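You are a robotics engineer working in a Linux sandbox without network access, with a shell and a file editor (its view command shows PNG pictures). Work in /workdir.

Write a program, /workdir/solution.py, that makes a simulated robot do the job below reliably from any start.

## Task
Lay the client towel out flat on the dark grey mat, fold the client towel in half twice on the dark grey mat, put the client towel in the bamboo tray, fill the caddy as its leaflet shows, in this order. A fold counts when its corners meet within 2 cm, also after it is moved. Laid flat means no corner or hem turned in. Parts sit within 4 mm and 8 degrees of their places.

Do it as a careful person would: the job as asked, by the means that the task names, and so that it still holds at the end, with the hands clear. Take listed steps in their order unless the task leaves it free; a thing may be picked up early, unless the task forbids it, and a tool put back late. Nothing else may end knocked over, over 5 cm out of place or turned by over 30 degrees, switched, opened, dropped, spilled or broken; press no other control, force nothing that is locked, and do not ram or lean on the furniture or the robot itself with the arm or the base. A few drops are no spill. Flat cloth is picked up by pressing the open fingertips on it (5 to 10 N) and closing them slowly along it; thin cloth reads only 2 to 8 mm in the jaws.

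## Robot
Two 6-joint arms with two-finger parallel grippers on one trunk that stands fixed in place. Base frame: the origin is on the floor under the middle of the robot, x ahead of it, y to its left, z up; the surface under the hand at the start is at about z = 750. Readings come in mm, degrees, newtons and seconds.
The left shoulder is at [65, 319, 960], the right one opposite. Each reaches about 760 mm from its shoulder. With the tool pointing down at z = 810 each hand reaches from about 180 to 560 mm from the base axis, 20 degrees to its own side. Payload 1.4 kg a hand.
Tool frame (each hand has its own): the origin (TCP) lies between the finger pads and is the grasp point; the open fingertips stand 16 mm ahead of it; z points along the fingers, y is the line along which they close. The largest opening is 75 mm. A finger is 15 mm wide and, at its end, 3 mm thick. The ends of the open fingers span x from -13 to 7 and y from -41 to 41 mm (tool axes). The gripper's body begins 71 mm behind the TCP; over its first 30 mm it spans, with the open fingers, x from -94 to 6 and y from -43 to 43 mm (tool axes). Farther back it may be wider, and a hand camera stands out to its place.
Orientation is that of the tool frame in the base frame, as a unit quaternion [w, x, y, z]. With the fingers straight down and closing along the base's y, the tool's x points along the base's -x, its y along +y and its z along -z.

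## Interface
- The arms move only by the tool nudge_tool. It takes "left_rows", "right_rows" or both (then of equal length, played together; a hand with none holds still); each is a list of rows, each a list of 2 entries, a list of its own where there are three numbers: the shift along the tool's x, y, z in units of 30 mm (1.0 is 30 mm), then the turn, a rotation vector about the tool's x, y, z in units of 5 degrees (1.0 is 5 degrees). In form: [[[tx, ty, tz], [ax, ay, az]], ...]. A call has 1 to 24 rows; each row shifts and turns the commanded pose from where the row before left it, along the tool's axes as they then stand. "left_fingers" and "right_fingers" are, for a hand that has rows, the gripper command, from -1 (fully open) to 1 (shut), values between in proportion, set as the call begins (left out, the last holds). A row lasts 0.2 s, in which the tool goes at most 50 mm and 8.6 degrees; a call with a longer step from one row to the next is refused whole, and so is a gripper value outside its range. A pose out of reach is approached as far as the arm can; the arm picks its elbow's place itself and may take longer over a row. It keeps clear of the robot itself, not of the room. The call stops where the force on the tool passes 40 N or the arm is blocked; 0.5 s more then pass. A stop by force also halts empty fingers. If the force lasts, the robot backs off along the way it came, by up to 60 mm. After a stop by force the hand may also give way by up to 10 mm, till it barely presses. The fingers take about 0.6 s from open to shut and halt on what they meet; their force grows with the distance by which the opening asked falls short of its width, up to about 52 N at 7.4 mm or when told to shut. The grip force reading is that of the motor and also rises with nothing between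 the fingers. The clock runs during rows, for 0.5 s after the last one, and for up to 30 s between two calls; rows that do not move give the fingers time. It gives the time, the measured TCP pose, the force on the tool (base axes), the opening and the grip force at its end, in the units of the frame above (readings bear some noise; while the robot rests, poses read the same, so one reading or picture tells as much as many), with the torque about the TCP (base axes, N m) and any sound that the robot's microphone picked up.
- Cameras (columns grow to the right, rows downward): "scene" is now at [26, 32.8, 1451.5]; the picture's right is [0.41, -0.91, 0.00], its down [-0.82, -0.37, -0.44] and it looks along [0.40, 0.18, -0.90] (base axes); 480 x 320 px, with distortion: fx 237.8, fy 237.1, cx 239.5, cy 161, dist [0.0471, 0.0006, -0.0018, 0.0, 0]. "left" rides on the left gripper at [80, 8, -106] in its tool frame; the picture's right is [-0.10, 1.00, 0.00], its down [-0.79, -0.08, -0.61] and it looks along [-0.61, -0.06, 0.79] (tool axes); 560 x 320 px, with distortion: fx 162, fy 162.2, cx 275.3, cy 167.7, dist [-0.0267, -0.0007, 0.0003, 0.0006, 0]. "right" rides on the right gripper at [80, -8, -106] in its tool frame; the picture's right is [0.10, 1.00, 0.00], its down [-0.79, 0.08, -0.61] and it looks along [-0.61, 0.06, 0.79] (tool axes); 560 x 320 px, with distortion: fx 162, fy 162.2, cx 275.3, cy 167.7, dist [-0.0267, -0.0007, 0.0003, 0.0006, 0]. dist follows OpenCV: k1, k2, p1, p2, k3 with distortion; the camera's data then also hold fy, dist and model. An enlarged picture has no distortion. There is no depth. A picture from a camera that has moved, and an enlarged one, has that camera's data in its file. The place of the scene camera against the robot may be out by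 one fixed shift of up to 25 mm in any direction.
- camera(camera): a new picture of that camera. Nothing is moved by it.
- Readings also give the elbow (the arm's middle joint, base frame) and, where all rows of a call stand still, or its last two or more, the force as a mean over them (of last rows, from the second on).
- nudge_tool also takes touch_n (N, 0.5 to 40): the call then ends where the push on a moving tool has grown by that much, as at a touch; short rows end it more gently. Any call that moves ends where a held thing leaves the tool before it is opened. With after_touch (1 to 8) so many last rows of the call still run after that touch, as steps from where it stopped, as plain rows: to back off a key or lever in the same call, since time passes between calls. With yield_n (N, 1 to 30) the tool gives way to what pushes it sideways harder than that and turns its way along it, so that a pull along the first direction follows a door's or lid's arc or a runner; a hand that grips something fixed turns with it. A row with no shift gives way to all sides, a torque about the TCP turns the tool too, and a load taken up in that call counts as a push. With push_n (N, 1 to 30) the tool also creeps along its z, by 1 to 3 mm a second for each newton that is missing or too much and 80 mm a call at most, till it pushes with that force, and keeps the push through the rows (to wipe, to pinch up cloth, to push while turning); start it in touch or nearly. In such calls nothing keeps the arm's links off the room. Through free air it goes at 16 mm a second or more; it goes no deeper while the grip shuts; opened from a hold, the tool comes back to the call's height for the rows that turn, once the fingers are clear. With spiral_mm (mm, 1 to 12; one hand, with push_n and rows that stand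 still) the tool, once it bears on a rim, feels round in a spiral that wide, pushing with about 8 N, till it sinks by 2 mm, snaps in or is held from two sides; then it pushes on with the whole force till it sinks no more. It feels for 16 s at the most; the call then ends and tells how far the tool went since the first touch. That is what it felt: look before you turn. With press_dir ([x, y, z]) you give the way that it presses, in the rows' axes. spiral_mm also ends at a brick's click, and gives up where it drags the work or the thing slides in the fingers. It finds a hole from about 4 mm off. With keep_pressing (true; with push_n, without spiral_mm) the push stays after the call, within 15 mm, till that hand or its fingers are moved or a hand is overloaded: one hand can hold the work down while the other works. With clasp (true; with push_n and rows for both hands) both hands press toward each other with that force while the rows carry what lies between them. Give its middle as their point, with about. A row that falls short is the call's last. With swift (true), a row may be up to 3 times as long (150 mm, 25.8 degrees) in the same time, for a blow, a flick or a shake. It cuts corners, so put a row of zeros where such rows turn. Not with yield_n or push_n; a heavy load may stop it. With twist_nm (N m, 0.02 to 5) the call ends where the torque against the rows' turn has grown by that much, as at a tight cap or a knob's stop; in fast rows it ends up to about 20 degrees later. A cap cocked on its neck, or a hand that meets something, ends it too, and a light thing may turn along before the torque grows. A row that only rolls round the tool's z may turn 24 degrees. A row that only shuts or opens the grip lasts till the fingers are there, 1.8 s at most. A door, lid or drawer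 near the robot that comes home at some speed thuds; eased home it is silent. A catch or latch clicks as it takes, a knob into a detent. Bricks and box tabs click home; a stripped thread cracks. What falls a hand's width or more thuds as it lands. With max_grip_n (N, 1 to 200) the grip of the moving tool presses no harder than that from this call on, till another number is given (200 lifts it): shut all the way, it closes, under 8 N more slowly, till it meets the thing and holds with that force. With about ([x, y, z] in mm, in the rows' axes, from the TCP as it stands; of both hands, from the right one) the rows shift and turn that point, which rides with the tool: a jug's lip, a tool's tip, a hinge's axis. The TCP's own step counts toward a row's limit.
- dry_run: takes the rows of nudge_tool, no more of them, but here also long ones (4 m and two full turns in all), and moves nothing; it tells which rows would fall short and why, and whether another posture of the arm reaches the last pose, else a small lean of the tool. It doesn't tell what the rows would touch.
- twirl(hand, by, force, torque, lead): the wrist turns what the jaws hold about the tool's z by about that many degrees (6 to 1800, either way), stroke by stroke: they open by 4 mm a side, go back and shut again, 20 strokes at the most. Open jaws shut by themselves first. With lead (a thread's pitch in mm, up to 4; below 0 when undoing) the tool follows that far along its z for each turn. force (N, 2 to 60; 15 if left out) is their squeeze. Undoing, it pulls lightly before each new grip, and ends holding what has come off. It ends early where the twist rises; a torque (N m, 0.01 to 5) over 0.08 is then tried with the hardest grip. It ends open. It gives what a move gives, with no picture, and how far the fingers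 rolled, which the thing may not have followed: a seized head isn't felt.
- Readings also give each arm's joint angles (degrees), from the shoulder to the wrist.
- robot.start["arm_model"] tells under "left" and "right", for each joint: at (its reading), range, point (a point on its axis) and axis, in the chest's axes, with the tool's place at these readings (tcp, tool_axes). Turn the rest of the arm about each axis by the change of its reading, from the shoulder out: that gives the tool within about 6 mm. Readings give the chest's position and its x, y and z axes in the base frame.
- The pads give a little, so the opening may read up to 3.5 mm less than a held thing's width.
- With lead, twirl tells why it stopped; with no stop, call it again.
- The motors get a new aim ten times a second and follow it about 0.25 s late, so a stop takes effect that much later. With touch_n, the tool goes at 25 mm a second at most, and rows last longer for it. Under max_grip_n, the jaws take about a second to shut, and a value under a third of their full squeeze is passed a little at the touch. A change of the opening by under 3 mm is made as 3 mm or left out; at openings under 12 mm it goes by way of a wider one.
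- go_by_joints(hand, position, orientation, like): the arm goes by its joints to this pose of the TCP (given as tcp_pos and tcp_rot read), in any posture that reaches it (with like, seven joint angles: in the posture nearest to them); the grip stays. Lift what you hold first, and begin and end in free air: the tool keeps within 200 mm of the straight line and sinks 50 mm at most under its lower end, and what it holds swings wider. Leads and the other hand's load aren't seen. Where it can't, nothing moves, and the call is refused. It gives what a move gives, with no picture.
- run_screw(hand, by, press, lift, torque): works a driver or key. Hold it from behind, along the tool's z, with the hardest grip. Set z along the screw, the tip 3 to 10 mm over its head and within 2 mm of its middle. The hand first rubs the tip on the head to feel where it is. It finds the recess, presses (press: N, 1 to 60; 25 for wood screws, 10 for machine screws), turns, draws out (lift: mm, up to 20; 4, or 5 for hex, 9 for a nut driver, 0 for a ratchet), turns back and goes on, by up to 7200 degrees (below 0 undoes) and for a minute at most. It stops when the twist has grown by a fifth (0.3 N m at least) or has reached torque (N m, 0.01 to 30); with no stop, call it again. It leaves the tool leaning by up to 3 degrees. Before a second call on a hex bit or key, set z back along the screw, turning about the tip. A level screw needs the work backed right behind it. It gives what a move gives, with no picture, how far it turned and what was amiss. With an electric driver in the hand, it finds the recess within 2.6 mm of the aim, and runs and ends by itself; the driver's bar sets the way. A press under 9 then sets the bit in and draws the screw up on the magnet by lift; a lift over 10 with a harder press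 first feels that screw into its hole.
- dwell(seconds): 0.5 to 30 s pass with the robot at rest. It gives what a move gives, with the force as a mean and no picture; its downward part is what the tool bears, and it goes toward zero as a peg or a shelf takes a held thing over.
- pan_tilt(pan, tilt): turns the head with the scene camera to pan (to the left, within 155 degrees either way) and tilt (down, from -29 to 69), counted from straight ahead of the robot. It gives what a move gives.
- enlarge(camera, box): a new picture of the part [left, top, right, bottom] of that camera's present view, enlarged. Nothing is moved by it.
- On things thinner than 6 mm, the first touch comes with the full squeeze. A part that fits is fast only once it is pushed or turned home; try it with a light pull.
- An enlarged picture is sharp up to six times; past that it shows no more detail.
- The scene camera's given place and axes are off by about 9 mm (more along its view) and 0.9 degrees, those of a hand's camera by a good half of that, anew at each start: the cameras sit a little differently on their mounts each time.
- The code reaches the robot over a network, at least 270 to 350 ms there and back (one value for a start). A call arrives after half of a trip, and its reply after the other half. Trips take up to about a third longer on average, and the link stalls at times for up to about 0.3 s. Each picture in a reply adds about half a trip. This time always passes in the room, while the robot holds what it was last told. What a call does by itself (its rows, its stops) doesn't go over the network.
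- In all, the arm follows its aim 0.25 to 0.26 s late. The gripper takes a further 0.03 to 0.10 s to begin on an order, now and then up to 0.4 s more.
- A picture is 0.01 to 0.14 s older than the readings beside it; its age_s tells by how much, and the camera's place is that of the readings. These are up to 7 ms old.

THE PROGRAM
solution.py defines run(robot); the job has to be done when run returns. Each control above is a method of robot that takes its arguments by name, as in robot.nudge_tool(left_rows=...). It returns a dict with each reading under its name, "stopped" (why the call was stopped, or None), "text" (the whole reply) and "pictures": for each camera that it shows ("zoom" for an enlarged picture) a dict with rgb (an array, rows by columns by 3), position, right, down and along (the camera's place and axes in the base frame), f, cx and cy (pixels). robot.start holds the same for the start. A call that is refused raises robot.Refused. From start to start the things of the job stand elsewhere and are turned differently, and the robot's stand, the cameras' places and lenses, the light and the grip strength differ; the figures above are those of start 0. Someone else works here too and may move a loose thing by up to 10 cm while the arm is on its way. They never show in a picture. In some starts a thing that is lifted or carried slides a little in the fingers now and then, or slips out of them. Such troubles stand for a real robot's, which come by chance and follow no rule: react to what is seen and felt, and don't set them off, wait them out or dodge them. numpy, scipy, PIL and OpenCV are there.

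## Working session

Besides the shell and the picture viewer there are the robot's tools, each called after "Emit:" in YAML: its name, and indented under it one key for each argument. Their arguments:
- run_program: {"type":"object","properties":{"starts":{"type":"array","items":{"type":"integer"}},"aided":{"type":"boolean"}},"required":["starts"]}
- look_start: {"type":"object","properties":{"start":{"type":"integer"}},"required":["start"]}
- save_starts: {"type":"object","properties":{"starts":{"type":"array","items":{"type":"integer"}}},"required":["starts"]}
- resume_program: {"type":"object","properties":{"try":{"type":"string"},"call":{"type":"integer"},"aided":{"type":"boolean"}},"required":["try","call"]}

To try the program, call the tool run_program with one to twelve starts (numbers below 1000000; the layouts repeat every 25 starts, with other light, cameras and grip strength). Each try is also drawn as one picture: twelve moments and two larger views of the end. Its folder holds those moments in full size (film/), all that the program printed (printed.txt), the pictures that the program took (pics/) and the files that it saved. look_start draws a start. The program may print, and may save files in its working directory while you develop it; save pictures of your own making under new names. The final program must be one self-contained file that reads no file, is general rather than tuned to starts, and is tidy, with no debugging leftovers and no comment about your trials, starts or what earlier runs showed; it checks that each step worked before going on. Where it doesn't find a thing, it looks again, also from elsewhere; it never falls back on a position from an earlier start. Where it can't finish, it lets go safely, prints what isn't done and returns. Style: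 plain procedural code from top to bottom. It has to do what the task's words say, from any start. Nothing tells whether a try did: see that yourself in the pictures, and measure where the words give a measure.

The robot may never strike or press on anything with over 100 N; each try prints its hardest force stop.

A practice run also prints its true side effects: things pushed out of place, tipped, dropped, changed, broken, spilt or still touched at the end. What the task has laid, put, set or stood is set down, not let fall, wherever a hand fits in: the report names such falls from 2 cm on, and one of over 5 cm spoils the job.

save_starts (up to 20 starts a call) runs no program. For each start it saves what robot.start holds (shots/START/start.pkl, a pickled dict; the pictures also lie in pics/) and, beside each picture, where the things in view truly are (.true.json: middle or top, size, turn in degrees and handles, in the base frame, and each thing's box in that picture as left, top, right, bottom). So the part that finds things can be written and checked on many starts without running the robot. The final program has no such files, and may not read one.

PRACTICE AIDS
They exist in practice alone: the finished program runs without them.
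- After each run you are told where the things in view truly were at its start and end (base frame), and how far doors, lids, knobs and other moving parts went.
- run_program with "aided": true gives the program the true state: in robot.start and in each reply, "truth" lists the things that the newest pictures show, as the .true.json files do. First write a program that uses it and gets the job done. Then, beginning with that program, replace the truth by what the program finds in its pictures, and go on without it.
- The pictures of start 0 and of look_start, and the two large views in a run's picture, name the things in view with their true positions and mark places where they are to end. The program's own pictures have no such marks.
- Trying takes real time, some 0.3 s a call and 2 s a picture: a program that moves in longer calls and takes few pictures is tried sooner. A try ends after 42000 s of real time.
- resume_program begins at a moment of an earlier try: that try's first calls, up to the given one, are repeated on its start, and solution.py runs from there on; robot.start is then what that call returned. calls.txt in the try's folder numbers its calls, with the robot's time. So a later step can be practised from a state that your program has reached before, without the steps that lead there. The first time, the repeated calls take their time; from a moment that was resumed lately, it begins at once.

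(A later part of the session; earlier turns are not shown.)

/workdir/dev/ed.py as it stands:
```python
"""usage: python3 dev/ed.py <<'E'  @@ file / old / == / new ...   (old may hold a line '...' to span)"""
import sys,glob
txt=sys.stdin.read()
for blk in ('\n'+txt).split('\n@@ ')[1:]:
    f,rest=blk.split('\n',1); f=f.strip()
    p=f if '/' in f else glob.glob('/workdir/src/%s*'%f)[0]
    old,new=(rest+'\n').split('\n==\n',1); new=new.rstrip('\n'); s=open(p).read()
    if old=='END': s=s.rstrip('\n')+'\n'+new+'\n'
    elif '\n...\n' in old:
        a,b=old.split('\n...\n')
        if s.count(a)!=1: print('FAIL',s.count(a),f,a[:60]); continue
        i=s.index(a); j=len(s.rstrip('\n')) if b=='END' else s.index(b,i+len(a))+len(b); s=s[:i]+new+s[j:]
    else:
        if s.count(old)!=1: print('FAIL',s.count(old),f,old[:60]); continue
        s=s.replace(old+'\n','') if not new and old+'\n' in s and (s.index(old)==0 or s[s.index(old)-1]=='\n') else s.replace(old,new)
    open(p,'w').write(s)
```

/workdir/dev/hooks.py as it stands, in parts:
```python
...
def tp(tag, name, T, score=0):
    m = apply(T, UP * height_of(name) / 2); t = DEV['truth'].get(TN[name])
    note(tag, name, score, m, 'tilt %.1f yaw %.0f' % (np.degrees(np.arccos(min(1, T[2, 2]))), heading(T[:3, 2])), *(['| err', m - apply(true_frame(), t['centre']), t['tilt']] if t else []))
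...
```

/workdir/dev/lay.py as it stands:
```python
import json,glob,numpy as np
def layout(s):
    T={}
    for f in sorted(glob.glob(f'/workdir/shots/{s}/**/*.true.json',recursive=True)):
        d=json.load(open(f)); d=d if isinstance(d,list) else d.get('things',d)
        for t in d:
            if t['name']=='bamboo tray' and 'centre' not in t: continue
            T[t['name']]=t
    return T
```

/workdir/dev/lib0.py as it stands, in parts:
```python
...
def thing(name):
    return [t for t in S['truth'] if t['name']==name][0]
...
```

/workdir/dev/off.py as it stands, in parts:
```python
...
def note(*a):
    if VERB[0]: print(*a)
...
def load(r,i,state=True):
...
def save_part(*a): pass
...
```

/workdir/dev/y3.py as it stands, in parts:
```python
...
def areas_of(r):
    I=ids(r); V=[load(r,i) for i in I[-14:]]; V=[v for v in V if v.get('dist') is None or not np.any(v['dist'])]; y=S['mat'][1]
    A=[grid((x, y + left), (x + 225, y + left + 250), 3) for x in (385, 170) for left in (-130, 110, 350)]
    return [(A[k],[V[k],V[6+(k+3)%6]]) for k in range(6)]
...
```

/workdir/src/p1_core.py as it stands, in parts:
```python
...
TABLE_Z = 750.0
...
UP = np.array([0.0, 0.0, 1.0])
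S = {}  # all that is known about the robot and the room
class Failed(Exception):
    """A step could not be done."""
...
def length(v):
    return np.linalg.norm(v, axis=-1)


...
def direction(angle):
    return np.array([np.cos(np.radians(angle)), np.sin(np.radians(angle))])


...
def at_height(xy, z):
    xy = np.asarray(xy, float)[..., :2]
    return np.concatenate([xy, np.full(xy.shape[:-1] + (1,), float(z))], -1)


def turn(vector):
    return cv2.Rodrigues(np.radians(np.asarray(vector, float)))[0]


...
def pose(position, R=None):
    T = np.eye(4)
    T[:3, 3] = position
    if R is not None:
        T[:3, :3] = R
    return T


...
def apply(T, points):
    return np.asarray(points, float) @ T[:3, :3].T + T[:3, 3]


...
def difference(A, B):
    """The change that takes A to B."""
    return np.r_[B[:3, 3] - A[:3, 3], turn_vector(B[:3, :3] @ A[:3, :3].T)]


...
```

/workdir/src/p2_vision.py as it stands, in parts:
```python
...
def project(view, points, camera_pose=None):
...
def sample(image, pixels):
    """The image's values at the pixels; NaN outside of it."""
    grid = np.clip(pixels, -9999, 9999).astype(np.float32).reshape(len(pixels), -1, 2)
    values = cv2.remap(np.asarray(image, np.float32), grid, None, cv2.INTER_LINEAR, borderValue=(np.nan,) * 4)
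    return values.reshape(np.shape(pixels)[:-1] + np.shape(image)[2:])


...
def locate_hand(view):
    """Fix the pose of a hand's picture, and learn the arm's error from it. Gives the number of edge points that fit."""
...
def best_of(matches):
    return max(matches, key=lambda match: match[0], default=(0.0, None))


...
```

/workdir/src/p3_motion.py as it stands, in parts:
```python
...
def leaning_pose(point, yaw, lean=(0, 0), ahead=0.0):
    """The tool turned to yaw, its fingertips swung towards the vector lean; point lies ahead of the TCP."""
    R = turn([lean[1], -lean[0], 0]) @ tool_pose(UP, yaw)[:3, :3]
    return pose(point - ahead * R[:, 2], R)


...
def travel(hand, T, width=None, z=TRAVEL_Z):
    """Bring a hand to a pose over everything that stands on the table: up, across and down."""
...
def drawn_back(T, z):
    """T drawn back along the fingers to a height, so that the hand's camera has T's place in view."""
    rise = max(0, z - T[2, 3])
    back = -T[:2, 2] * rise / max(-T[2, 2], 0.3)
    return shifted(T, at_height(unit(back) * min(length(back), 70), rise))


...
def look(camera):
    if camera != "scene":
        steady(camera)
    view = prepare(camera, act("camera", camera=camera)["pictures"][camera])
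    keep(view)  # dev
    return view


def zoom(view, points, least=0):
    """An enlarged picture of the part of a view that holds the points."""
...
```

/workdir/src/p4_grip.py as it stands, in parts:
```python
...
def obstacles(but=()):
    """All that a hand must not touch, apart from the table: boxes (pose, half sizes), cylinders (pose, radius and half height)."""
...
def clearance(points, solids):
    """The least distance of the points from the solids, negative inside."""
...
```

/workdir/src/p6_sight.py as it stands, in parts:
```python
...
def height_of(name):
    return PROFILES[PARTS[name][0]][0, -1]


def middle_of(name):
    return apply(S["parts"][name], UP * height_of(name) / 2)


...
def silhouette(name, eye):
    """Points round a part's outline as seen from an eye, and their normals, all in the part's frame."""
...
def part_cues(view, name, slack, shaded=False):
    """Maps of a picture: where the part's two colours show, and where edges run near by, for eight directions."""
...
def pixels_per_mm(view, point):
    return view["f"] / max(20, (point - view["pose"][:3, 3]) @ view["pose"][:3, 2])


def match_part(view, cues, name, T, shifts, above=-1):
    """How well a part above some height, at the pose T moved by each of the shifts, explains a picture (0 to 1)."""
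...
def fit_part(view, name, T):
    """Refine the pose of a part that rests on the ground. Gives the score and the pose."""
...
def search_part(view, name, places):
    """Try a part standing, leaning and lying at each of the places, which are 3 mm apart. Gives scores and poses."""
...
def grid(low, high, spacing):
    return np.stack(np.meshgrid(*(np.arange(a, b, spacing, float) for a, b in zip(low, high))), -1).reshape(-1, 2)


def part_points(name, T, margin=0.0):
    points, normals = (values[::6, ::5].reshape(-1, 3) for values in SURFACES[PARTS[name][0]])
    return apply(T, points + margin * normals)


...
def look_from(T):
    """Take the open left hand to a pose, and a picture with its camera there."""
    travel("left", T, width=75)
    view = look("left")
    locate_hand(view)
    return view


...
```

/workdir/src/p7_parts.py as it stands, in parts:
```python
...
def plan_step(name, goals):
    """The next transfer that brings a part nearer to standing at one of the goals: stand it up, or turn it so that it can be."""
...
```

View /workdir/my/a.png

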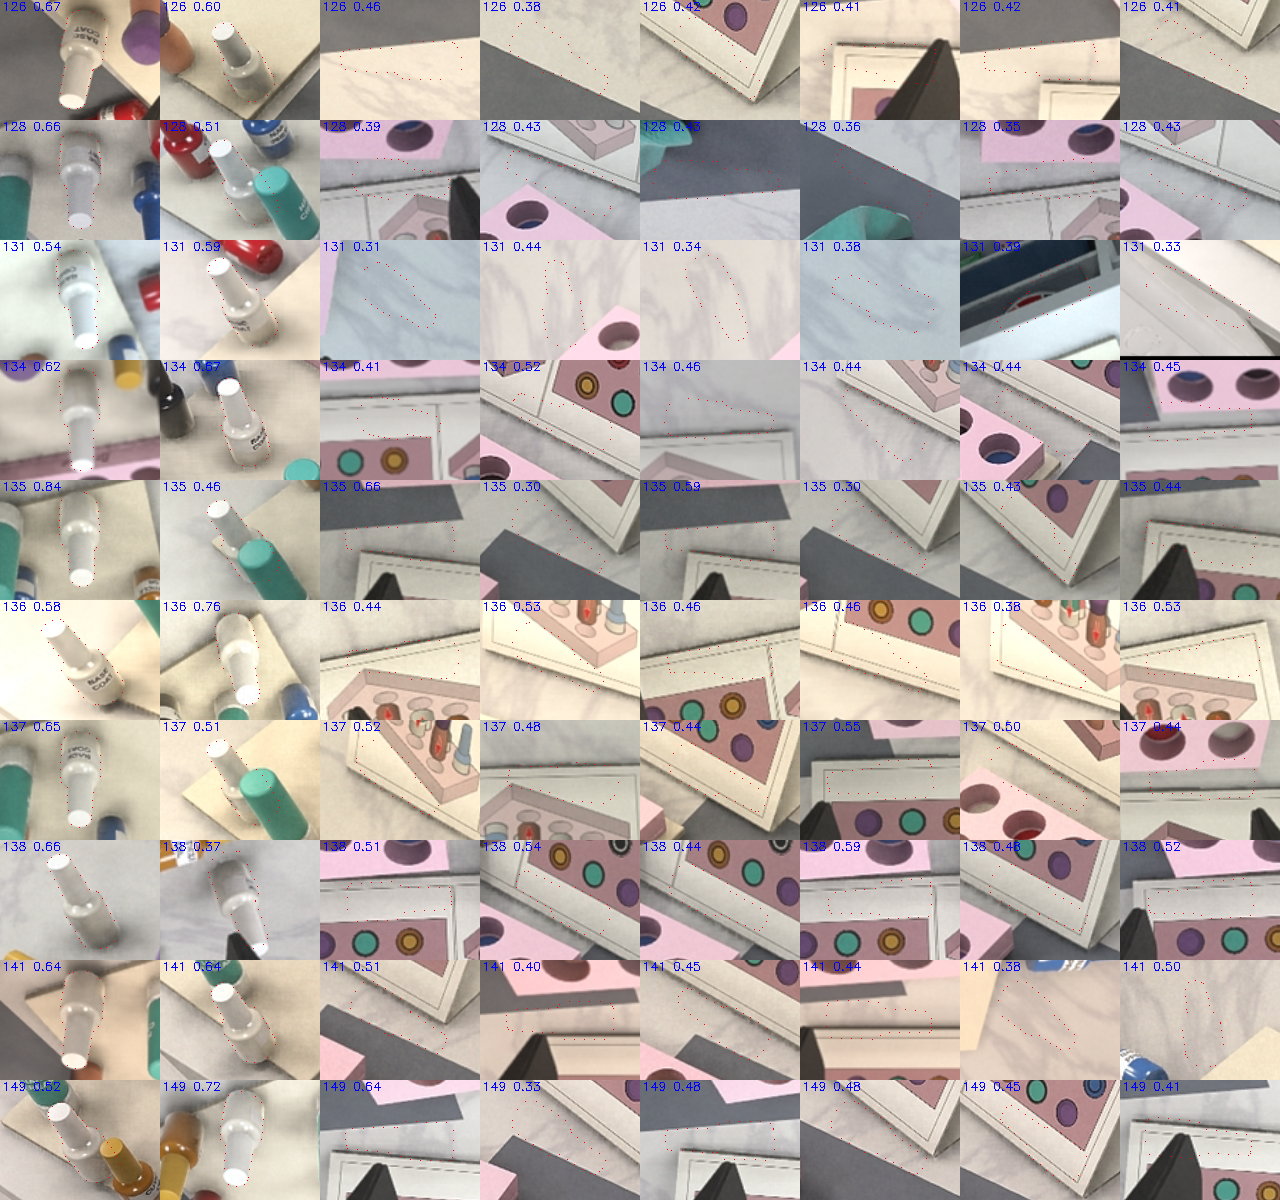

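```bash
cd /workdir && cat > dev/y4.py <<'E'
exec(open('/workdir/dev/y3.py').read().split('if __name')[0])
B=pickle.load(open('/workdir/my/B.pkl','rb')); F={True:[],False:[]}
def feat(v,T):
    P,N=silhouette('base coat',apply(np.linalg.inv(T),v['pose'][:3,3])); o=[]
    for ins in (4,6):
        g=np.log(sample(v['bare'],project(v,apply(T,(P-ins*N)[::3])))[:,1]+.1); g=g[np.isfinite(g)]
        o+=[np.ptp(np.percentile(g,[20,80])),np.ptp(np.percentile(g,[10,90]))]
    return np.array(o)*100
for out in B:
    A=areas_of(out[0]['r']); out.sort(key=lambda c:-c['s']-c['s2'])
    for c in [c for c in out if c['e']<9][:1]+[c for c in out if c['e']>45 and c['s']+c['s2']>.85]:
        for v,T in zip(A[c['k']][1][::c['order']],(c['T'],c['T2'])): F[bool(c['e']<9)].append(feat(v,T))
for k in F: print(k,len(F[k])); print(np.percentile(F[k],[0,10,50,75,90,100],axis=0).T)
import re
for d in sorted(glob.glob('/workdir/runs/0[78]*_start*')):
    r='%d_%s'%(int(os.path.basename(d)[:3]),d.split('start')[1])
    for l in open(d+'/log.txt') if os.path.exists(d+'/log.txt') else []:
        m=re.match(r'(\d+)\|.*(sighted|found left|found scene) base coat ([\d.]+) \[(.*?)\] tilt (\S+) yaw (\S+) \| err \[(.*?)\] (\d+)',l)
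        if m and (int(m.group(8))>20 or m.group(2)=='sighted'):
            mid=np.array(m.group(4).split(),float); R=turn([0,0,float(m.group(6))])@turn([0,float(m.group(5)),0]); T=pose(mid-R[:,2]*39,R); v=load(r,m.group(1))
            try: print(r,m.group(2)[:7],m.group(3),int(length(np.array(m.group(7).split(),float))),m.group(8),feat(v,T)[2:],end=' | ')
            except Exception: pass
E
python3 dev/y4.py
```

```text
True 20
[[23.7 26.  32.8 35.3 39.1 47.1]
 [28.5 38.4 52.2 64.  66.7 72.5]
 [22.9 29.  36.1 41.9 49.8 56.3]
 [26.1 35.2 48.3 63.2 69.  74.4]]
False 76
[[ 2.6  6.7 11.8 22.3 28.6 55.6]
 [ 3.3  9.  17.6 30.8 44.  92.1]
 [ 2.3  6.1 10.8 13.6 18.7 31.5]
 [ 2.8  9.  16.4 19.2 30.5 70.4]]
80_107 sighted 0.78 1 0 [51.6 74.4] | 80_112 sighted 0.44 374 0 [ 84.2 125.5] | 80_112 sighted 0.46 368 0 [46.5 52.1] | 80_112 sighted 0.44 367 0 [45.  49.1] | 80_112 sighted 0.44 391 0 [125.9 142. ] | 80_112 sighted 0.43 374 0 [ 82.3 134. ] | 80_112 sighted 0.5 373 0 [ 98.4 125.3] | 80_112 sighted 0.41 421 0 [6.7 9.6] | 80_112 sighted 0.44 371 0 [18.3 23.2] | 80_112 sighted 0.7 1 0 [27.6 43.6] | 80_113 sighted 0.83 1 0 [40.6 54.6] | 80_114 sighted 0.76 2 90 [12.3 45.9] | 80_114 sighted 0.67 3 90 [71.9 80.6] | 80_114 sighted 0.82 2 0 [34.  45.1] | 80_115 sighted 0.87 2 0 [30.4 41.5] | 80_117 sighted 0.94 1 0 [36.9 41.3] | 80_119 sighted 0.87 0 0 [29.5 34.1] | 80_120 sighted 0.85 1 0 [26.7 52. ] | 80_121 sighted 0.71 1 90 [31.1 51.2] | 80_121 sighted 0.78 1 90 [12.7 21.1] | 80_121 sighted 0.9 1 0 [59.4 89.4] | 80_122 sighted 0.82 0 0 [37.6 47.6] | 80_123 sighted 0.57 3 0 [34.9 41.4] | 
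```

```bash
cd /workdir && python3 dev/ed.py <<'E'
@@ p6
def locate_part(name, areas):
...
def find_parts():
==
def doubt(name, T, pictures):
    """What speaks against a match: the part was looked for there in vain, or a white patch lacks the shading of a round thing."""
    total = 0.15 * sum(other == name and length(place - apply(T, UP * height_of(name) / 2)) < 35 for other, place in S["in_vain"])
    for view in pictures if name == "base coat" else []:
        points, normals = silhouette(name, apply(np.linalg.inv(T), view["pose"][:3, 3]))
        levels = np.log(sample(view["bare"][..., 1], project(view, apply(T, points - 6 * normals))) + 0.1)
        total += max(0, 0.22 - np.ptp(np.percentile(np.nan_to_num(levels), [20, 80])))
    return total


def locate_part(name, areas):
    """The pose of a part that agrees best with both pictures of one of the areas, and the sum of its two scores."""
    matches, shifts = [], at_height(grid((-6, -6), (7, 7), 1.5), 0)
    for order in (1, -1):
        for places, pictures in areas:
            first, second = pictures[::order]
            found = [(score - doubt(name, T, pictures), T) for score, T in search_part(first, name, places)
                     if clearance(part_points(name, T), obstacles(["towel", "board"])) > -5]
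            if found:
                cues = part_cues(second, name, 0.8 * pixels_per_mm(second, at_height(places.mean(0), 775)))
                matches += [(score + match_part(second, cues, name, T, shifts).max(), T) for score, T in found]
        note("   pairs", name, sorted([(round(s, 2), T[:2, 3].round().tolist()) for s, T in matches])[::-1][:5])  # dev
        if best_of(matches)[0] > 1.05:
            break
    return best_of(matches)


def find_parts():
@@ p6
def sight_part(name, T):
...
    return T if score > (0.48 if name == "base coat" else 0.36) else None
==
def sight_part(name, view):
    """Update a part's pose from a picture taken near by. Returns whether it was found."""
    T, middle = S["parts"][name], middle_of(name)[:2]
    view = zoom(view, part_points(name, T, 22))
    score, T = fit_part(view, name, T)
    others = search_part(view, name, grid(middle - 24, middle + 25, 3))
    score, T = best_of([(score, T)] + [match for match in others if match[0] > score + 0.1])
    tp("sighted", name, T, score); save_part("sight", view, name, T)  # dev
    if score < (0.52 if name == "base coat" else 0.36):
        return False
    S["parts"][name] = T
    return True
@@ p7
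    travel("left", drawn_back(plan["take"] if plan else leaning_pose(middle, out, 25 * direction(out)), 895), width=75)
...
    plan = plan_step(name, goals)
    if plan is None:
==
    for G in (plan["take"] if plan else leaning_pose(middle, out, 25 * direction(out)), leaning_pose(middle, out - 50)):
        if sight_part(name, look_from(drawn_back(G, 895))):
            break
    else:
        S["in_vain"].append((name, middle))
        raise Failed("the %s is not where it was" % name)
    plan = plan_step(name, goals)
    if plan is None:
@@ p7
    if earlier is None or length(difference(earlier["take"], plan["take"])) > 25:
        travel("left", drawn_back(plan["take"], 895))
        locate_hand(look("left"))
==
    if length(difference(G, plan["take"])) > 25:
        look_from(drawn_back(plan["take"], 895))
@@ p7
        if hand[:, 2].min() < TABLE_Z or hand
==
        dip = max(0, TABLE_Z - hand[:, 2].min())
        if dip > 2 or hand
@@ p7
 + 30 * abs(G[2, 1]), spin))
==
 + 30 * abs(G[2, 1]) + 8 * dip, spin))
@@ p9
    S.update(robot=robot, reply=robot.start, white={}, scene_fix=np.eye(4), error_fit={}, parts={}, placed=set(), held=None, heap=None)
    for key in ("sightings",
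==
    S.update(robot=robot, reply=robot.start, scene_fix=np.eye(4), placed=set(), in_vain=[], held=None, heap=None)
    for key in ("white", "parts", "error_fit", "sightings",
E
cat dev/plan_all.py | head -40; cat src/p5_towel.py
```

```text
import sys; sys.path.insert(0,'dev')
from lay import *
import cv2
COL={'base coat bottle':(255,255,255),'cherry polish bottle':(0,0,255),'top coat bottle':(0,0,0),'nail prep bottle':(255,80,0),'small oil bottle':(0,160,255),'hand cream tube':(160,200,0),'nail dusting brush':(200,0,160)}
IM=[]
sc=0.42
def P(p): return (int((880-p[1])*sc),int((760-p[0])*sc))
for s in range(25):
    T=layout(s); m=np.full((int(640*sc),int(900*sc),3),190,np.uint8)
    for n,c in (('dark grey mat',(110,110,110)),('caddy board',(150,190,210)),('manicure caddy',(200,170,240)),('bamboo tray',(60,140,200))):
        if n not in T: continue
        t=T[n]; ctr=np.array(t.get('centre',t.get('top'))[:2]); a=np.radians(t['yaw']); u=np.array([np.cos(a),np.sin(a)]); v=np.array([-u[1],u[0]])
        cv2.fillPoly(m,[np.array([P(ctr+i*u*t['size'][0]/2+j*v*t['size'][1]/2) for i,j in((1,1),(1,-1),(-1,-1),(-1,1))])],c)
    for n,t in T.items():
        if n in COL:
            ctr=np.array(t['centre'][:2]); cv2.circle(m,P(ctr),int(15*sc),COL[n],-1)
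            if t['tilt']>10: cv2.circle(m,P(ctr),int(40*sc),COL[n],1)
        elif 'leaf' in n: cv2.circle(m,P(t.get('centre',t.get('top'))),5,(0,255,0),-1)
    cv2.circle(m,P((60,300)),int(490*sc),(0,100,0)); cv2.rectangle(m,P((168,420)),P((0,-420)),(50,50,50),-1)
    cv2.putText(m,'%d n=%d'%(s,sum(n in T for n in COL)),(3,14),0,.5,(0,0,255)); IM.append(m)
cv2.imwrite('my/a.png',np.vstack([np.hstack(IM[i:i+5]) for i in range(0,25,5)]))

# ---------------------------------------------------------------- the towel

TOWEL_SIZE = np.array([288.0, 392.0])
INSET = 20.0  # how far inside a corner the cloth is pinched
FLAP = 29.0  # how far from an edge a ridge is pinched up


def towel_outline(view, z):
    """The towel's outline at a height, anticlockwise, with a point every mm."""
    origin = np.array([120, -520])
    ground = at_height(np.stack(np.meshgrid(np.arange(600), np.arange(1200), indexing="ij"), -1) + origin, z)
    mask = has_colour(sample(view["image"], project(view, ground)), "towel").astype(np.uint8)
    mask = biggest_patch(cv2.morphologyEx(mask, cv2.MORPH_OPEN, np.ones((3, 3), np.uint8)))
    if mask.sum() < 5000:
        raise Failed("the towel is not in sight")
    rough = max(cv2.findContours(mask.astype(np.uint8), cv2.RETR_EXTERNAL, cv2.CHAIN_APPROX_NONE)[0], key=len)
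    rough = gaussian_filter1d(rough[:, 0, ::-1] + origin + 0.0, 1.5, axis=0, mode="wrap")
    rough = rough if cv2.contourArea(rough.astype(np.float32), True) > 0 else rough[::-1]
    way = np.r_[0, np.cumsum(length(np.diff(rough, axis=0)))]
    return np.stack([np.interp(np.arange(way[-1]), way, values) for values in rough.T], 1)


def find_tips(outline, reach=35):
    """The outline's pointed places, each with its angle and the heading from there into the cloth."""
    before, after = (heading((np.roll(outline, shift_by, 0) - outline).T) for shift_by in (reach, -reach))
    angles = (before - after) % 360
    return [{"at": outline[k], "angle": angles[k], "inward": after[k] + angles[k] / 2}
            for k in np.flatnonzero((angles < 135) & (angles == minimum_filter1d(angles, int(1.75 * reach), mode="wrap")))]


def see_towel(tag="", z=TABLE_Z + 4, camera="scene"):
    view = look(camera)
    view = zoom(view, at_height(towel_outline(view, z)[::10, None] + 30 * SQUARE, z))
    outline = towel_outline(view, z)
    towel = {"view": view, "outline": outline, "tips": find_tips(outline),
             "share": cv2.contourArea(outline.astype(np.float32)) / TOWEL_SIZE.prod()}
    tw(tag); note("SEEN", towel["share"], [(t["at"].round().astype(int).tolist(), int(t["angle"])) for t in towel["tips"]]); save(tag, view, true_corners() if DEV["truth"] else None)  # dev
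    return towel


def hem_share(view, a, b):
    """Along how much of the way from a to b a hem shows, on the table or on top of other cloth."""
    across = direction(heading(b - a) + 90)
    strip = np.linspace(a, b, int(length(b - a) / 2))[:, None] + np.arange(-32, 33)[:, None] * across
    colours = np.nan_to_num(sample(view["image"], project(view, at_height(strip, TABLE_Z + 6))))
    shade = np.log(colours[..., 1] + 0.05) + has_colour(colours, "towel")
    edge = np.minimum(abs(np.gradient(gaussian_filter1d(shade, 1.5, axis=0), axis=1)) / 0.025, 1)
    total = np.where(abs(np.arange(-32, 33)) < 10, 0.0, -99)
    for row in edge:
        total = row + np.maximum(total, maximum_filter1d(total, 3) - 0.2)
    return total[23:42].max() / len(edge)


def free_hems(towel):
    """The long hems that show, the fullest and cleanest first: a score, the right and left tips, and whether it is a far hem."""
    found = []
    for a, b in combinations(sorted(towel["tips"], key=lambda tip: length(tip["at"] - [60, -300])), 2):
        share = length(a["at"] - b["at"]) / TOWEL_SIZE[1]
        if 0.84 < share < 1.05:
            oddness = sum(min(max(abs(tip["angle"] - 97) - 7, 0), abs(tip["angle"] - 55)) for tip in (a, b))
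            far = (towel["outline"].mean(0) - a["at"]) @ direction(heading(b["at"] - a["at"]) + 90) > 0
            found.append((hem_share(towel["view"], a["at"], b["at"]) - 3 * max(1 - share, 0) - oddness / 200, a, b, far))
    return sorted(found, key=lambda hem: -hem[0])


def corners_of(outline):
    """The four corners of a towel that lies about square to the robot: near right, far right, far left, near left."""
    return outline[np.argmax(outline @ direction(frame_around(outline)[2] + np.array([-135, -45, 45, 135])), 0)]


def lies_flat(towel):
    """Whether the towel lies across the mat in its full size, with four square corners and straight hems."""
    corners = corners_of(towel["outline"])
    sides = length(np.roll(corners, -1, 0) - corners)
    square = [any(length(tip["at"] - corner) < 10 and 72 < tip["angle"] < 108 for tip in towel["tips"]) for corner in corners]
    dent = max(abs(cv2.pointPolygonTest(corners.astype(np.float32), point, True)) for point in towel["outline"][::3])
    note("FLAT?", corners.ravel(), sides, square, dent, beyond_edge("mat", MAT_SIZE, corners).max())  # dev
    return all(square) and all(sides > np.tile(TOWEL_SIZE, 2) - 18) and dent < 15 and beyond_edge("mat", MAT_SIZE, corners).max() < 8


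def cloth_pose(hand, xy, yaw, freedom):
    """A free pose in reach with the open fingertips on the table at xy, as upright and as near to a wished yaw as can be.

    Gives how far it is from the wish, and the pose."""
    tip, points, out = at_height(xy, TABLE_Z), gripper_points(70), outward(hand, xy)
    solids = obstacles() + [(flat_pose(S["mat"] + [0, 430, 0], TABLE_Z), [400, 200, 96])]  # wherever a part may stand
    yaw = out + wrap(yaw - out)
    error = expected_error(hand, eased(hand, leaning_pose(tip, out, ahead=16)))[0]
    options = [(abs(extra) + 1.5 * abs(pitch) + 0.1 * abs(yaw + extra - out), yaw + extra, pitch)
               for extra in range(-freedom, freedom + 1, 10) for pitch in range(-20, 41, 5)
               if abs(yaw + extra - out) < 140 and abs(yaw + extra) < 130]
    for cost, angle, pitch in sorted(options):
        T = leaning_pose(tip, angle, pitch * direction(angle), 16)
        if (T[0, 3] - error[0] > 177 + 57 * abs(direction(angle)[1]) and clearance(apply(T, points), solids) > 6
                and all(solve_arm(hand, offset(shifted(T, z * UP), -error))[1] > 6 for z in (-10, 60))):
            return cost, T
    return np.inf, None


def plan_pinch(hand, start, yaw, end, rotation, freedom=90):
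    """The poses in which a hand pinches the cloth at start, square to yaw, and lets it go at end after turning by about rotation."""
    plans = []
    for wish in (yaw, yaw + 180):
        cost, first = cloth_pose(hand, start, wish, freedom)
        if first is not None:
            more, last = cloth_pose(hand, end, yaw_and_lean(hand, first)[0] + rotation, 2 * freedom)
            plans.append((cost + 0.7 * more, first, last))
    cost, first, last = min(plans, key=lambda plan: plan[0], default=(np.inf, None, None))
    if cost == np.inf:
        raise Failed("the %s hand has no room at the towel" % hand)
    return first, last


def pinch(hand, T, width=70, thickness=5, push=7):
    """Press the open fingertips on the cloth and close them along it. Gives where they came down."""
    travel(hand, shifted(T, 90 * UP), width=75)
    locate_hand(look(hand))
    move({hand: shifted(T, (17 + thickness) * UP)}, width=width, soft=True)
    settle([hand], 2)
    move({hand: shifted(T, -12 * UP)}, step=4, touch_n=push - 1)
    a = difference(T, hand_pose(hand))[:3]  # dev
    down = (-T[2, :3]).tolist()
    shift([hand], 0, hold=3, push_n=push, press_dir=down, keep_pressing=True)
    spot = fingertips(hand)[:2]
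    b = difference(T, hand_pose(hand))[:3]  # dev
    shift([hand], 0, hold=7, width=0, push_n=push, press_dir=down, max_grip_n=200)
    note("pinch", hand, T[:3, 3], yaw_and_lean(hand, T), a, b, "shut", difference(T, hand_pose(hand))[:3], "w", opening(hand))  # dev
    return spot


def holds_cloth(hand):
    return 0.8 < opening(hand) < 25


def check_hold(hands):
    for hand in hands:
        if not holds_cloth(hand):
            raise Failed("the %s hand has no hold on the towel" % hand)


def inside(tip):
    return tip["at"] + INSET * direction(tip["inward"])


def fingertips(hand):
    return apply(hand_pose(hand), [0, 0, 16])


def aloft(hand, xy, height, yaw, lean=(0, 0)):
    """A pose in reach with the fingertips at a height over the table."""
    return eased(hand, leaning_pose(at_height(xy, TABLE_Z + height), outward(hand, xy) + wrap(yaw - outward(hand, xy)), lean, 16))


def let_go(hands, width):
    shift(hands, 0, hold=2, width=width)
    shift(hands, 50 * UP, step=15)


def smooth_down(hands, width, by=(0, 0), push=5):
    """Set the pinched cloth down and stroke the fingertips lightly apart on it, shifting meanwhile. That takes the ridge out."""
    for hand in hands:
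        shift([hand], -25 * UP, step=4, touch_n=push)
        press = {"push_n": push, "press_dir": (-S["goal"][hand][2, :3]).tolist()}
        shift([hand], 0, hold=2, **press)
        for third in (1, 2, 3):
            shift([hand], at_height(by, 0) / 3, hold=2, width=third * width / 3, **press)
    shift(hands, 50 * UP, step=15)


def lay_out(lasts, stations):
    """Lift the towel till it hangs from the hands and draw it down through stations: distances beyond their last poses, and heights."""
    hands, (run_in, depth) = list(lasts), stations[0]
    first, last = ({hand: yaw_and_lean(hand, poses[hand]) for hand in hands} for poses in (S["goal"], lasts))
    starts, ends = (np.array([apply(poses[hand], [0, 0, 16])[:2] for hand in hands]) for poses in (S["goal"], lasts))
    was, along = starts[-1] - starts[0], ends[-1] - ends[0]
    before = np.r_[starts.mean(0), length(was), heading(along) + wrap(heading(was) - heading(along))]
    after = np.r_[ends.mean(0) + [1.04 * run_in, 0], length(along), heading(along)]
    paths = {hand: [raised(hand, S["goal"][hand], TABLE_Z + 70)] for hand in hands}
    for share, height in ((0, 0.75 * depth), (0, depth + 26), (1 / 3, depth + 36), (2 / 3, depth + 36), (1, depth + 20)):
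        x, y, span, angle = before + share * (after - before)
        for hand, sign in zip(hands, (-1, 1)):
            yaw, *lean = first[hand] + share * (last[hand] - first[hand])
            paths[hand].append(aloft(hand, [x, y] + sign * span / 2 * direction(angle), height, yaw, lean))
    move(paths, step=20, hold=6)
    v = look("scene"); tw("sheet"); save("sheet", v)  # dev
    check_hold(hands)
    move({hand: [aloft(hand, end + [ahead, 0], height, last[hand][0], last[hand][1:]) for ahead, height in stations]
          for hand, end in zip(hands, ends)}, step=18, soft=True)
    settle(hands, 3, 2)


def work_edge():
    """The right end of the room that it takes to spread the towel."""
    return min(-50, S["mat"][1] - 290)


def across_mat(x, inset, span):
    """Where the right and the left hand hold the towel when it lies across the mat, clear of the caddy."""
    y = S["mat"][1] - MAT_SIZE[1] / 2
    y = np.clip(box_around("caddy", 0)[:, 1].min() - TOWEL_SIZE[1] - 15, y + 5, y + 20)
    return np.array([[0, 0], [0, span]]) + [S["mat"][0] + x, y + inset]


def spread_by_diagonal(towel, attempt):
    """Hang the towel from one corner, take the lowest corner too and lay it down as a triangle, where a whole hem lies free."""
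    middle, y, way = towel["outline"].mean(0), work_edge(), direction(60)
    tips = [tip for tip in towel["tips"] if cloth_pose("left", inside(tip), tip["inward"], 180)[1] is not None]
    if not tips:
        raise Failed("no corner of the towel is in reach")
    tips.sort(key=lambda tip: tip["angle"] - length(tip["at"] - middle) - tip["at"] @ [.5, .15])
    tip = tips[attempt // 2 % len(tips)]
    first, left = plan_pinch("left", inside(tip), tip["inward"], (S["stand"] + 270, y + 455), -85 - tip["inward"])
    pinch("left", first)
    check_hold(["left"])
    yaw, foot = yaw_and_lean("left", first)[0], np.array([305, y + 30])
    over = np.clip(middle + [60, 0], [330, 0], [480, S["mat"][1]])
    trailing = np.clip(yaw_and_lean("left", left)[0] - 30, -110, 65)
    move({"left": [raised("left", S["goal"]["left"], TABLE_Z + 80), aloft("left", over, 300, yaw), aloft("left", over, 510, yaw)]}, step=25)
    check_hold(["left"])
    move({"left": aloft("left", foot, 510, trailing)}, step=15, hold=5)
    move({"left": [aloft("left", foot + far * way, height, trailing) for far, height in ((0, 460), (220, 300), (390, 220))]}, step=20, hold=2)
    check_hold(["left"])
    tip = min(see_towel("tail")["tips"], key=lambda tip: tip["at"] @ way)
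    first, right = plan_pinch("right", inside(tip), tip["inward"], (S["stand"] + 300, y + 10), 95 - tip["inward"])
    pinch("right", first)
    check_hold(["right"])
    lay_out({"right": right, "left": left}, [(240, 230), (195, 200), (60, 50), (20, 24), (0, 16)])
    smooth_down(SIDE, 70)


def spread_by_corners(right, left):
    """Take the towel by the two ends of a long hem and lay it out across the mat."""
    hem = inside(left) - inside(right)
    ends = across_mat(-130, 0.7 * INSET, min(length(hem) + 15, TOWEL_SIZE[1] - 1.6 * INSET))
    plans = {hand: plan_pinch(hand, inside(tip), tip["inward"], end, wrap(90 - heading(hem)))
             for hand, tip, end in zip(("right", "left"), (right, left), ends)}
    for hand, (first, _) in plans.items():
        pinch(hand, first)
        check_hold([hand])
    lay_out({hand: last for hand, (_, last) in plans.items()}, [(305, 290), (255, 260), (60, 50), (20, 24), (0, 16)])
    smooth_down(SIDE, 70)


def edge_point(outline, near, inward):
    """Where the towel begins on the line that runs through a point at its edge with the heading inward."""
    local = (outline - near) @ direction(inward + np.array([0, 90]))
    return near + np.clip(local[abs(local[:, 1]) < 6, 0].min(initial=12), -12, 12) * direction(inward)


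def ridge_poses(outline, right, left):
    """The poses in which the hands pinch up a ridge along the far hem, next to its corners; None if one has no room."""
< truncated lines 274-312 >
...towel():
    """Lay the towel out flat on the mat. Gives it as it is seen there."""
    hem_tries, mishaps, poses = 0, 0, None
    for _ in range(22):
        park()
        towel = see_towel("state")
        if lies_flat(towel):
            set_order(); tw("FLAT"); checkpoint("flat")  # dev
            return towel
        hems = free_hems(towel) if towel["share"] > (0.7 if hem_tries else 0.35) and hem_tries < 6 else []
        note("hems", [(round(s, 2), a["at"].round(), b["at"].round()) for s, a, b, _ in hems[:3]])  # dev
        hem_tries = hem_tries + 1 if hems and hems[0][0] > 0.3 else 0
        try:
            if not hem_tries:
                spread_by_diagonal(towel, mishaps)
                continue
            _, right, left, far = max(hems, key=lambda hem: hem[0] + 0.3 * hem[3])
            poses = ridge_poses(towel["outline"], right["at"], left["at"]) if far and towel["share"] > 0.7 and not poses else None
            note("LAY", "hem" if poses else "corners", far)  # dev
            if poses:
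                spread_by_hem(poses)
            else:
                spread_by_corners(right, left)
        except Failed as trouble:
            hem_tries, mishaps = 2 * hem_tries, mishaps + 1
            put_towel_down(trouble)
    raise Failed("the towel does not lie flat")


def frame_around(outline):
    """The middle, the size (across, along) and the yaw of the towel, where it lies about square to the robot."""
    yaw = (cv2.minAreaRect(outline.astype(np.float32))[2] + 45) % 90 - 45
    axes = direction(yaw + np.array([0, 90]))
    local = outline @ axes
    return axes @ (local.min(0) + local.max(0)) / 2, np.ptp(local, axis=0), yaw


def see_folded(times):
    """The towel on the mat, once it is seen to have the size that so many folds leave."""
    park()
    towel = see_towel("fold%d" % times, TABLE_Z + 6 * times)
    note("FRAME", times, *frame_around(towel["outline"]), towel["share"]); gaps("fold%d" % times); checkpoint("fold%d" % times)  # dev
    excess = frame_around(towel["outline"])[1] - TOWEL_SIZE / [2, times]
    if excess.min() < -15 or any(excess > ([26, 32] if times == 1 else [50, 45])) or towel["share"] * times < 0.45:
        raise Failed("the fold came out crooked")
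    return towel


def fold_lengthwise(towel):
    """Lift the towel by the middles of its short hems, so that its halves hang together, and lay it down open side first."""
    corners = corners_of(towel["outline"])
    near, far = corners[[0, 3]], corners[[1, 2]]
    middles = near + TOWEL_SIZE[0] / 2 * unit(far - near)
    along = heading(middles[1] - middles[0])
    spots = [edge_point(towel["outline"], middle, inward) + 22 * direction(inward) for middle, inward in zip(middles, (along, along + 180))]
    plans = {hand: plan_pinch(hand, spot, along, end, 90 - along, 0)
             for hand, spot, end in zip(("right", "left"), spots, across_mat(50, 22, length(spots[1] - spots[0])))}
    for hand, (first, _) in plans.items():
        pinch(hand, first, 60)
        check_hold([hand])
    lay_out({hand: last for hand, (_, last) in plans.items()}, [(-202, 135), (-100, 105), (-60, 50), (-20, 20), (0, 12)])
    let_go(list(plans), 50)


def end_of(strip, sign):
    """A point on the right (sign -1) or left (1) end of the folded towel, some way in from its open side; and its yaw."""
    outline = strip["outline"]
    corner = outline[np.argmax(outline @ [-1, sign])]
    edge = outline[(abs(outline[:, 0] - corner[0]) < 25) & (abs(sign * (corner[1] - outline[:, 1]) - 70) < 50)]
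    if len(edge) < 50:
        raise Failed("the folded towel has no straight side")
    slope, base = np.polyfit(edge[:, 1], edge[:, 0], 1)
    yaw = -np.degrees(np.arctan(slope))
    axes = direction(yaw + np.array([0, 90]))
    local, depth = outline @ axes, base * axes[0, 0] + 55
    return axes @ [depth, sign * (sign * local[abs(local[:, 0] - depth + 15) < 25, 1]).max()], yaw


def fold_crosswise(strip):
    """Pinch the strip's right end and turn it over on to the left end like a page. The opening fingers stroke it out."""
    start, yaw = end_of(strip, -1)
    way = direction(yaw + 90)
    pinch("left", aloft("left", start + 40 * way, 0, yaw))
    move({"left": [aloft("left", start + far * way, height, yaw) for far, height in ((45, 40), (85, 100), (150, 122), (185, 122))]}, step=14)
    check_hold(["left"])
    end, yaw = end_of(see_towel("mid", TABLE_Z + 7, "left"), 1)
    note("ENDS", start, end, yaw, "w", opening("left"))  # dev
    way = direction(yaw + 90)
    move({"left": [aloft("left", end - short * way, height, yaw) for short, height in ((139, 95), (99, 58), (84, 30))]}, step=14, soft=True)
    settle(["left"], 2)
    check_hold(["left"])
    hv("laid", "left"); gaps("f2laid")  # dev
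    shift(["left"], at_height(32 * way, 0), step=11, width=75, hold=2)
    shift(["left"], at_height(45 * way, 4), step=8)
    gaps("f2open")  # dev
    move({"left": [aloft("left", end - short * way, 70, yaw) for short in (10, 138)]}, step=25)
    move({"left": aloft("left", end - 138 * way, 27, yaw)}, width=0, soft=True)
    settle(["left"])
    move({"left": [aloft("left", end - short * way, height, yaw) for short, height in ((60, 27), (20, 50))]}, step=8)


def pinch_top_layer(hand, spot, yaw):
    """Pinch up the folded towel's top layer alone."""
    width = 34
    for deeper in (0, 4, -4, 8, 12):
        pinch(hand, aloft(hand, spot + deeper * direction(yaw - 70), 0, yaw), width, 25, 3)
        if 2 < opening(hand) < 6:
            return
        wider = 4 if opening(hand) < 6 else -4
        smooth_down([hand], width, push=3)
        width += wider
    raise Failed("the towel's top layer could not be pinched")


def tug_top_layer(hand, corner, yaw, by):
    """Draw the top layer's corner along; the outer layer comes short by its longer way round the fold."""
    way = direction(yaw + 90)
    pinch_top_layer(hand, corner - 33 * way + 26 * direction(yaw), yaw)
    shift([hand], 14 * UP, step=7)
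    shift([hand], at_height(by + 4 * way, 0), step=5)
    smooth_down([hand], 36, 18 * way, 3)


def top_corner(view, corner, yaw, z):
    """The top layer's corner: the innermost place from which two thin edges run, across and along the folded towel."""
    across, along = np.arange(-20, 75, 0.5), np.arange(-20, 150, 0.5)
    ground = corner + np.stack(np.meshgrid(across, along, indexing="ij"), -1) @ direction(yaw - np.array([0, 90])).T
    red, green, _ = np.moveaxis(np.log(sample(view["image"], project(view, at_height(ground, z))) + 0.03), -1, 0)
    slopes = np.nan_to_num(np.stack(np.gradient(np.dstack([2 * (red - green), green]), axis=(0, 1)), -1))
    slopes = gaussian_filter(slopes, (0.6, 0.6, 0, 0)) - gaussian_filter(slopes, (1.3, 1.3, 0, 0))
    shares = np.zeros((2, *red.shape))
    for share, side in zip(shares, (0, 90)):
        for angle in side + np.arange(-28, 29, 4):
            ray = np.zeros((97, 97))
            ray[tuple(np.round(48 + np.arange(2, 46) * direction(angle)[:, None]).astype(int))] = 1
            edge = np.clip((length(slopes @ direction(angle + 90)) - length(slopes @ direction(angle))) / 0.025, 0, 1)
            np.maximum(share, cv2.filter2D(edge, -1, ray / ray.sum(), borderType=cv2.BORDER_CONSTANT), out=share)
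    found = shares.min(0) > 0.45
    if not found.any():
        raise Failed("the folded towel shows no corner")
    best = np.argmax((across[:, None] + along + 40 * shares.sum(0))[found])
    note("   wedge", shares[:, found][:, best] * 100, shares.min(0)[across[:, None] + along > (across[:, None] + along)[found][best] + 15].max(initial=0))  # dev
    return ground[found][best] + 3 * direction(yaw + 135)


def see_corners(hand, near, yaw, z):
    """Look closely at the free corners of the towel folded at the height z: the top one first, then those that stand out below."""
    travel(hand, aloft(hand, near + 40 * direction(yaw + 35), z - TABLE_Z + 140, yaw), width=75, z=z + 150)
    view = look(hand)
    outline = towel_outline(view, z + 10)
    corner = outline[np.argmax(outline @ direction(yaw + 135))]
    view = zoom(view, at_height(corner + (SQUARE * [47, 85] + [27, 65]) @ direction(yaw - np.array([0, 90])).T, z + 18))
    outline = towel_outline(view, z + 10)
    tips = [tip["at"] for tip in find_tips(outline, 4) if length(tip["at"] - corner) < 40]
    outline = outline[length(outline - corner) < 45]
    corners = np.array([top_corner(view, corner, yaw, z + 23), *tips, *outline[np.argmax(outline @ direction(yaw + np.array([110, 160])), 0)]])
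    note("CORNERS", hand, view["id"], corners[0], *(corners[:0:-1] - corners[0]), "gap", length(corners[:, None] - corners).max()); gaps(hand); save("k", view, np.c_[corners, z + np.array([23] + [10] * (len(corners) - 1))])  # dev
    return corners


def even_corners(hand, stack, z, wish, limit):
    """Tug at the top layer until the four corners are no farther apart than wished, or at least within a limit."""
    corners, yaw = corners_of(stack["outline"]), frame_around(stack["outline"])[2]
    for tugs, longest in enumerate((32, 20, 14, 12, 0)):
        corners = see_corners(hand, corners[-1], yaw, z)
        gap = length(corners[:, None] - corners).max()
        by = (corners[1:].min(0) + corners[1:].max(0)) / 2 + 3 * direction(yaw) - corners[0]
        if gap < min(wish + tugs, limit) or not 5 < length(by) < 60 or not longest:
            break
        try:
            tug_top_layer(hand, corners[0], yaw, unit(by) * min(0.9 * length(by), longest))
        except Failed as trouble:
            back_off(trouble)
    if gap > limit:
        raise Failed("the towel's corners are %d mm apart" % gap)


def rim_grip(tray, z, inward=0):
    return leaning_pose(apply(flat_pose(tray, z), [0, 3 + inward - TRAY_SIZE[1] / 2, 0]), tray[2], ahead=16)


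def sight_tray():
    travel("right", rim_grip(S["tray"], TABLE_Z + 160, 70), width=75)
    find_again(look("right"), "tray")


def slide_tray(place, tolerance):
    """Take the tray by one of its long rims, and slide and turn it to a place. It turns most where it is farthest right."""
    S["regions"].pop("tray", None)
    for more in (0, 0, 5, 15, 20):
        sight_tray()
        if length((S["tray"] - place) * [1, 1, 2]) < tolerance + more:
            return
        move({"right": [rim_grip(S["tray"], TABLE_Z + z) for z in (60, 30)]}, width=32, soft=True)
        settle(["right"], 2)
        move({"right": rim_grip(S["tray"], TABLE_Z - 12)}, step=4, touch_n=6)
        z = fingertips("right")[2] + 3
        move({"right": rim_grip(S["tray"], z)}, width=0, hold=4, max_grip_n=200)
        note("tray", S["tray"], place, z, opening("right"))  # dev
        if 1 < opening("right") < 15:
            way = place - S["tray"]
            places = [S["tray"] + way * [k, k, k + np.sign(way[1]) * k * (1 - k)] for k in np.linspace(0.1, 1, 10)]
            move({"right": [rim_grip(tray, z) for tray in places]}, step=14, hold=1)
            S["tray"] = np.array(place)
        let_go(["right"], 30)
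    raise Failed("the tray could not be slid")


def make_room(tolerance):
    """Slide the tray off the mat for the time that the towel is spread, and turn it to take the folded towel lengthwise."""
    slide_tray(np.array([S["mat"][0], work_edge() - 50 - TRAY_SIZE[0] / 2, 90]), tolerance)


def scoop_pose(xy, height, yaw, lean, width):
    """The tool leaning square to yaw with one finger over the other, the lower fingertip at xy and a height over the table."""
    T = leaning_pose(at_height(xy, TABLE_Z + height), yaw, lean * direction(yaw + 90), 16)
    return shifted(T, width / 2 * T[:3, 1])


def load_tray(stack):
    """Grip the folded towel by the bulge of its last fold, draw it over the tray's rim and set it down there."""
    middle, size, yaw = frame_around(stack["outline"])
    way = direction(yaw + 90)
    aside = size[0] / 2 - 30
    fold = middle - size[1] / 2 * way - aside * direction(yaw)
    travel("right", scoop_pose(fold - 25 * way, 60, yaw, 55, 55), width=55)
    locate_hand(look("right"))
    move({"right": scoop_pose(fold - 15 * way, 14, yaw, 55, 55)}, soft=True)
    settle(["right"], 2)
    move({"right": scoop_pose(fold - 15 * way, -12, yaw, 55, 55)}, step=4, touch_n=6)
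    height = difference(scoop_pose(fold, 0, yaw, 55, 55), hand_pose("right"))[2]
    move({"right": [scoop_pose(fold + depth * way, height, yaw, 55, 55) for depth in (-15, 14)]}, step=5, hold=1)
    for depth, width in ((15, 43), (22, 31), (29, 20), (35, 8)):
        move({"right": scoop_pose(fold + depth * way, height + 1, yaw, 55, width)}, width=width)
    shift(["right"], 0, hold=3, width=0, max_grip_n=200)
    note("scoop", fold, size, yaw, height, "w", opening("right"))  # dev
    check_hold(["right"])
    end = S["tray"][:2] - [aside + 15, 81]
    move({"right": [scoop_pose(fold + 15 * way, 45, yaw, 55, 8), scoop_pose(end + [0, 275], 48, 0, 50, 8),
                    scoop_pose(end + [0, 30], 45, 0, 50, 8), scoop_pose(end, 10, 0, 45, 8)]}, step=12, soft=True)
    check_hold(["right"])
    move({"right": scoop_pose(end, 10, 0, 45, 50)}, width=50, hold=1)
    move({"right": [scoop_pose(end - [0, 27], z, 0, 35, 50) for z in (16, 60)]}, step=8)


def see_loaded():
    """The folded towel, once it is seen to lie inside the tray."""
    travel("right", tool_pose(at_height(S["tray"], 950), 0), width=75)
    stack = see_towel("tray", TABLE_Z + 16, "right")
    note("FRAME tray", *frame_around(stack["outline"]), S["tray"], beyond_edge("tray", TRAY_SIZE, stack["outline"]).max()); checkpoint("tray")  # dev
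    if beyond_edge("tray", TRAY_SIZE, stack["outline"]).max() > 12:
        raise Failed("the towel does not lie inside the tray")
    return stack


def shake_out():
    """Lift a badly folded towel by its top layer alone, so that it falls open, and lay it on the mat."""
    park()
    towel = see_towel("bad", TABLE_Z + 10)
    if towel["share"] > 0.7:
        return
    middle, corner = towel["outline"].mean(0), corners_of(towel["outline"])[3]
    hand = "right" if corner[1] < 60 else "left"
    spot = corner + 60 * unit(middle - corner)
    pinch_top_layer(hand, spot, 0)
    y = work_edge() + 170 + 70 * SIDE[hand]
    path = ((spot, 120), (middle, 470), ((340, y - 60), 470), ((360, y), 300), ((400, y + 130), 20))
    move({hand: [aloft(hand, xy, height, outward(hand, xy)) for xy, height in path]}, step=20)
    let_go([hand], 50)


def fold_towel_into_tray():
    for attempt in range(5):
        try:
            if attempt:
                shake_out()
            make_room(18)
            fold_lengthwise(spread_towel())
            fold_crosswise(see_folded(1))
            even_corners("left", see_folded(2), TABLE_Z, 16, 19)
            make_room(35)
            load_tray(see_folded(2))
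            even_corners("right", see_loaded(), TRAY_FLOOR_Z, 11, 16)
            return
        except Failed as trouble:
            put_towel_down(trouble)
    raise Failed("the towel is not folded in the tray")
```

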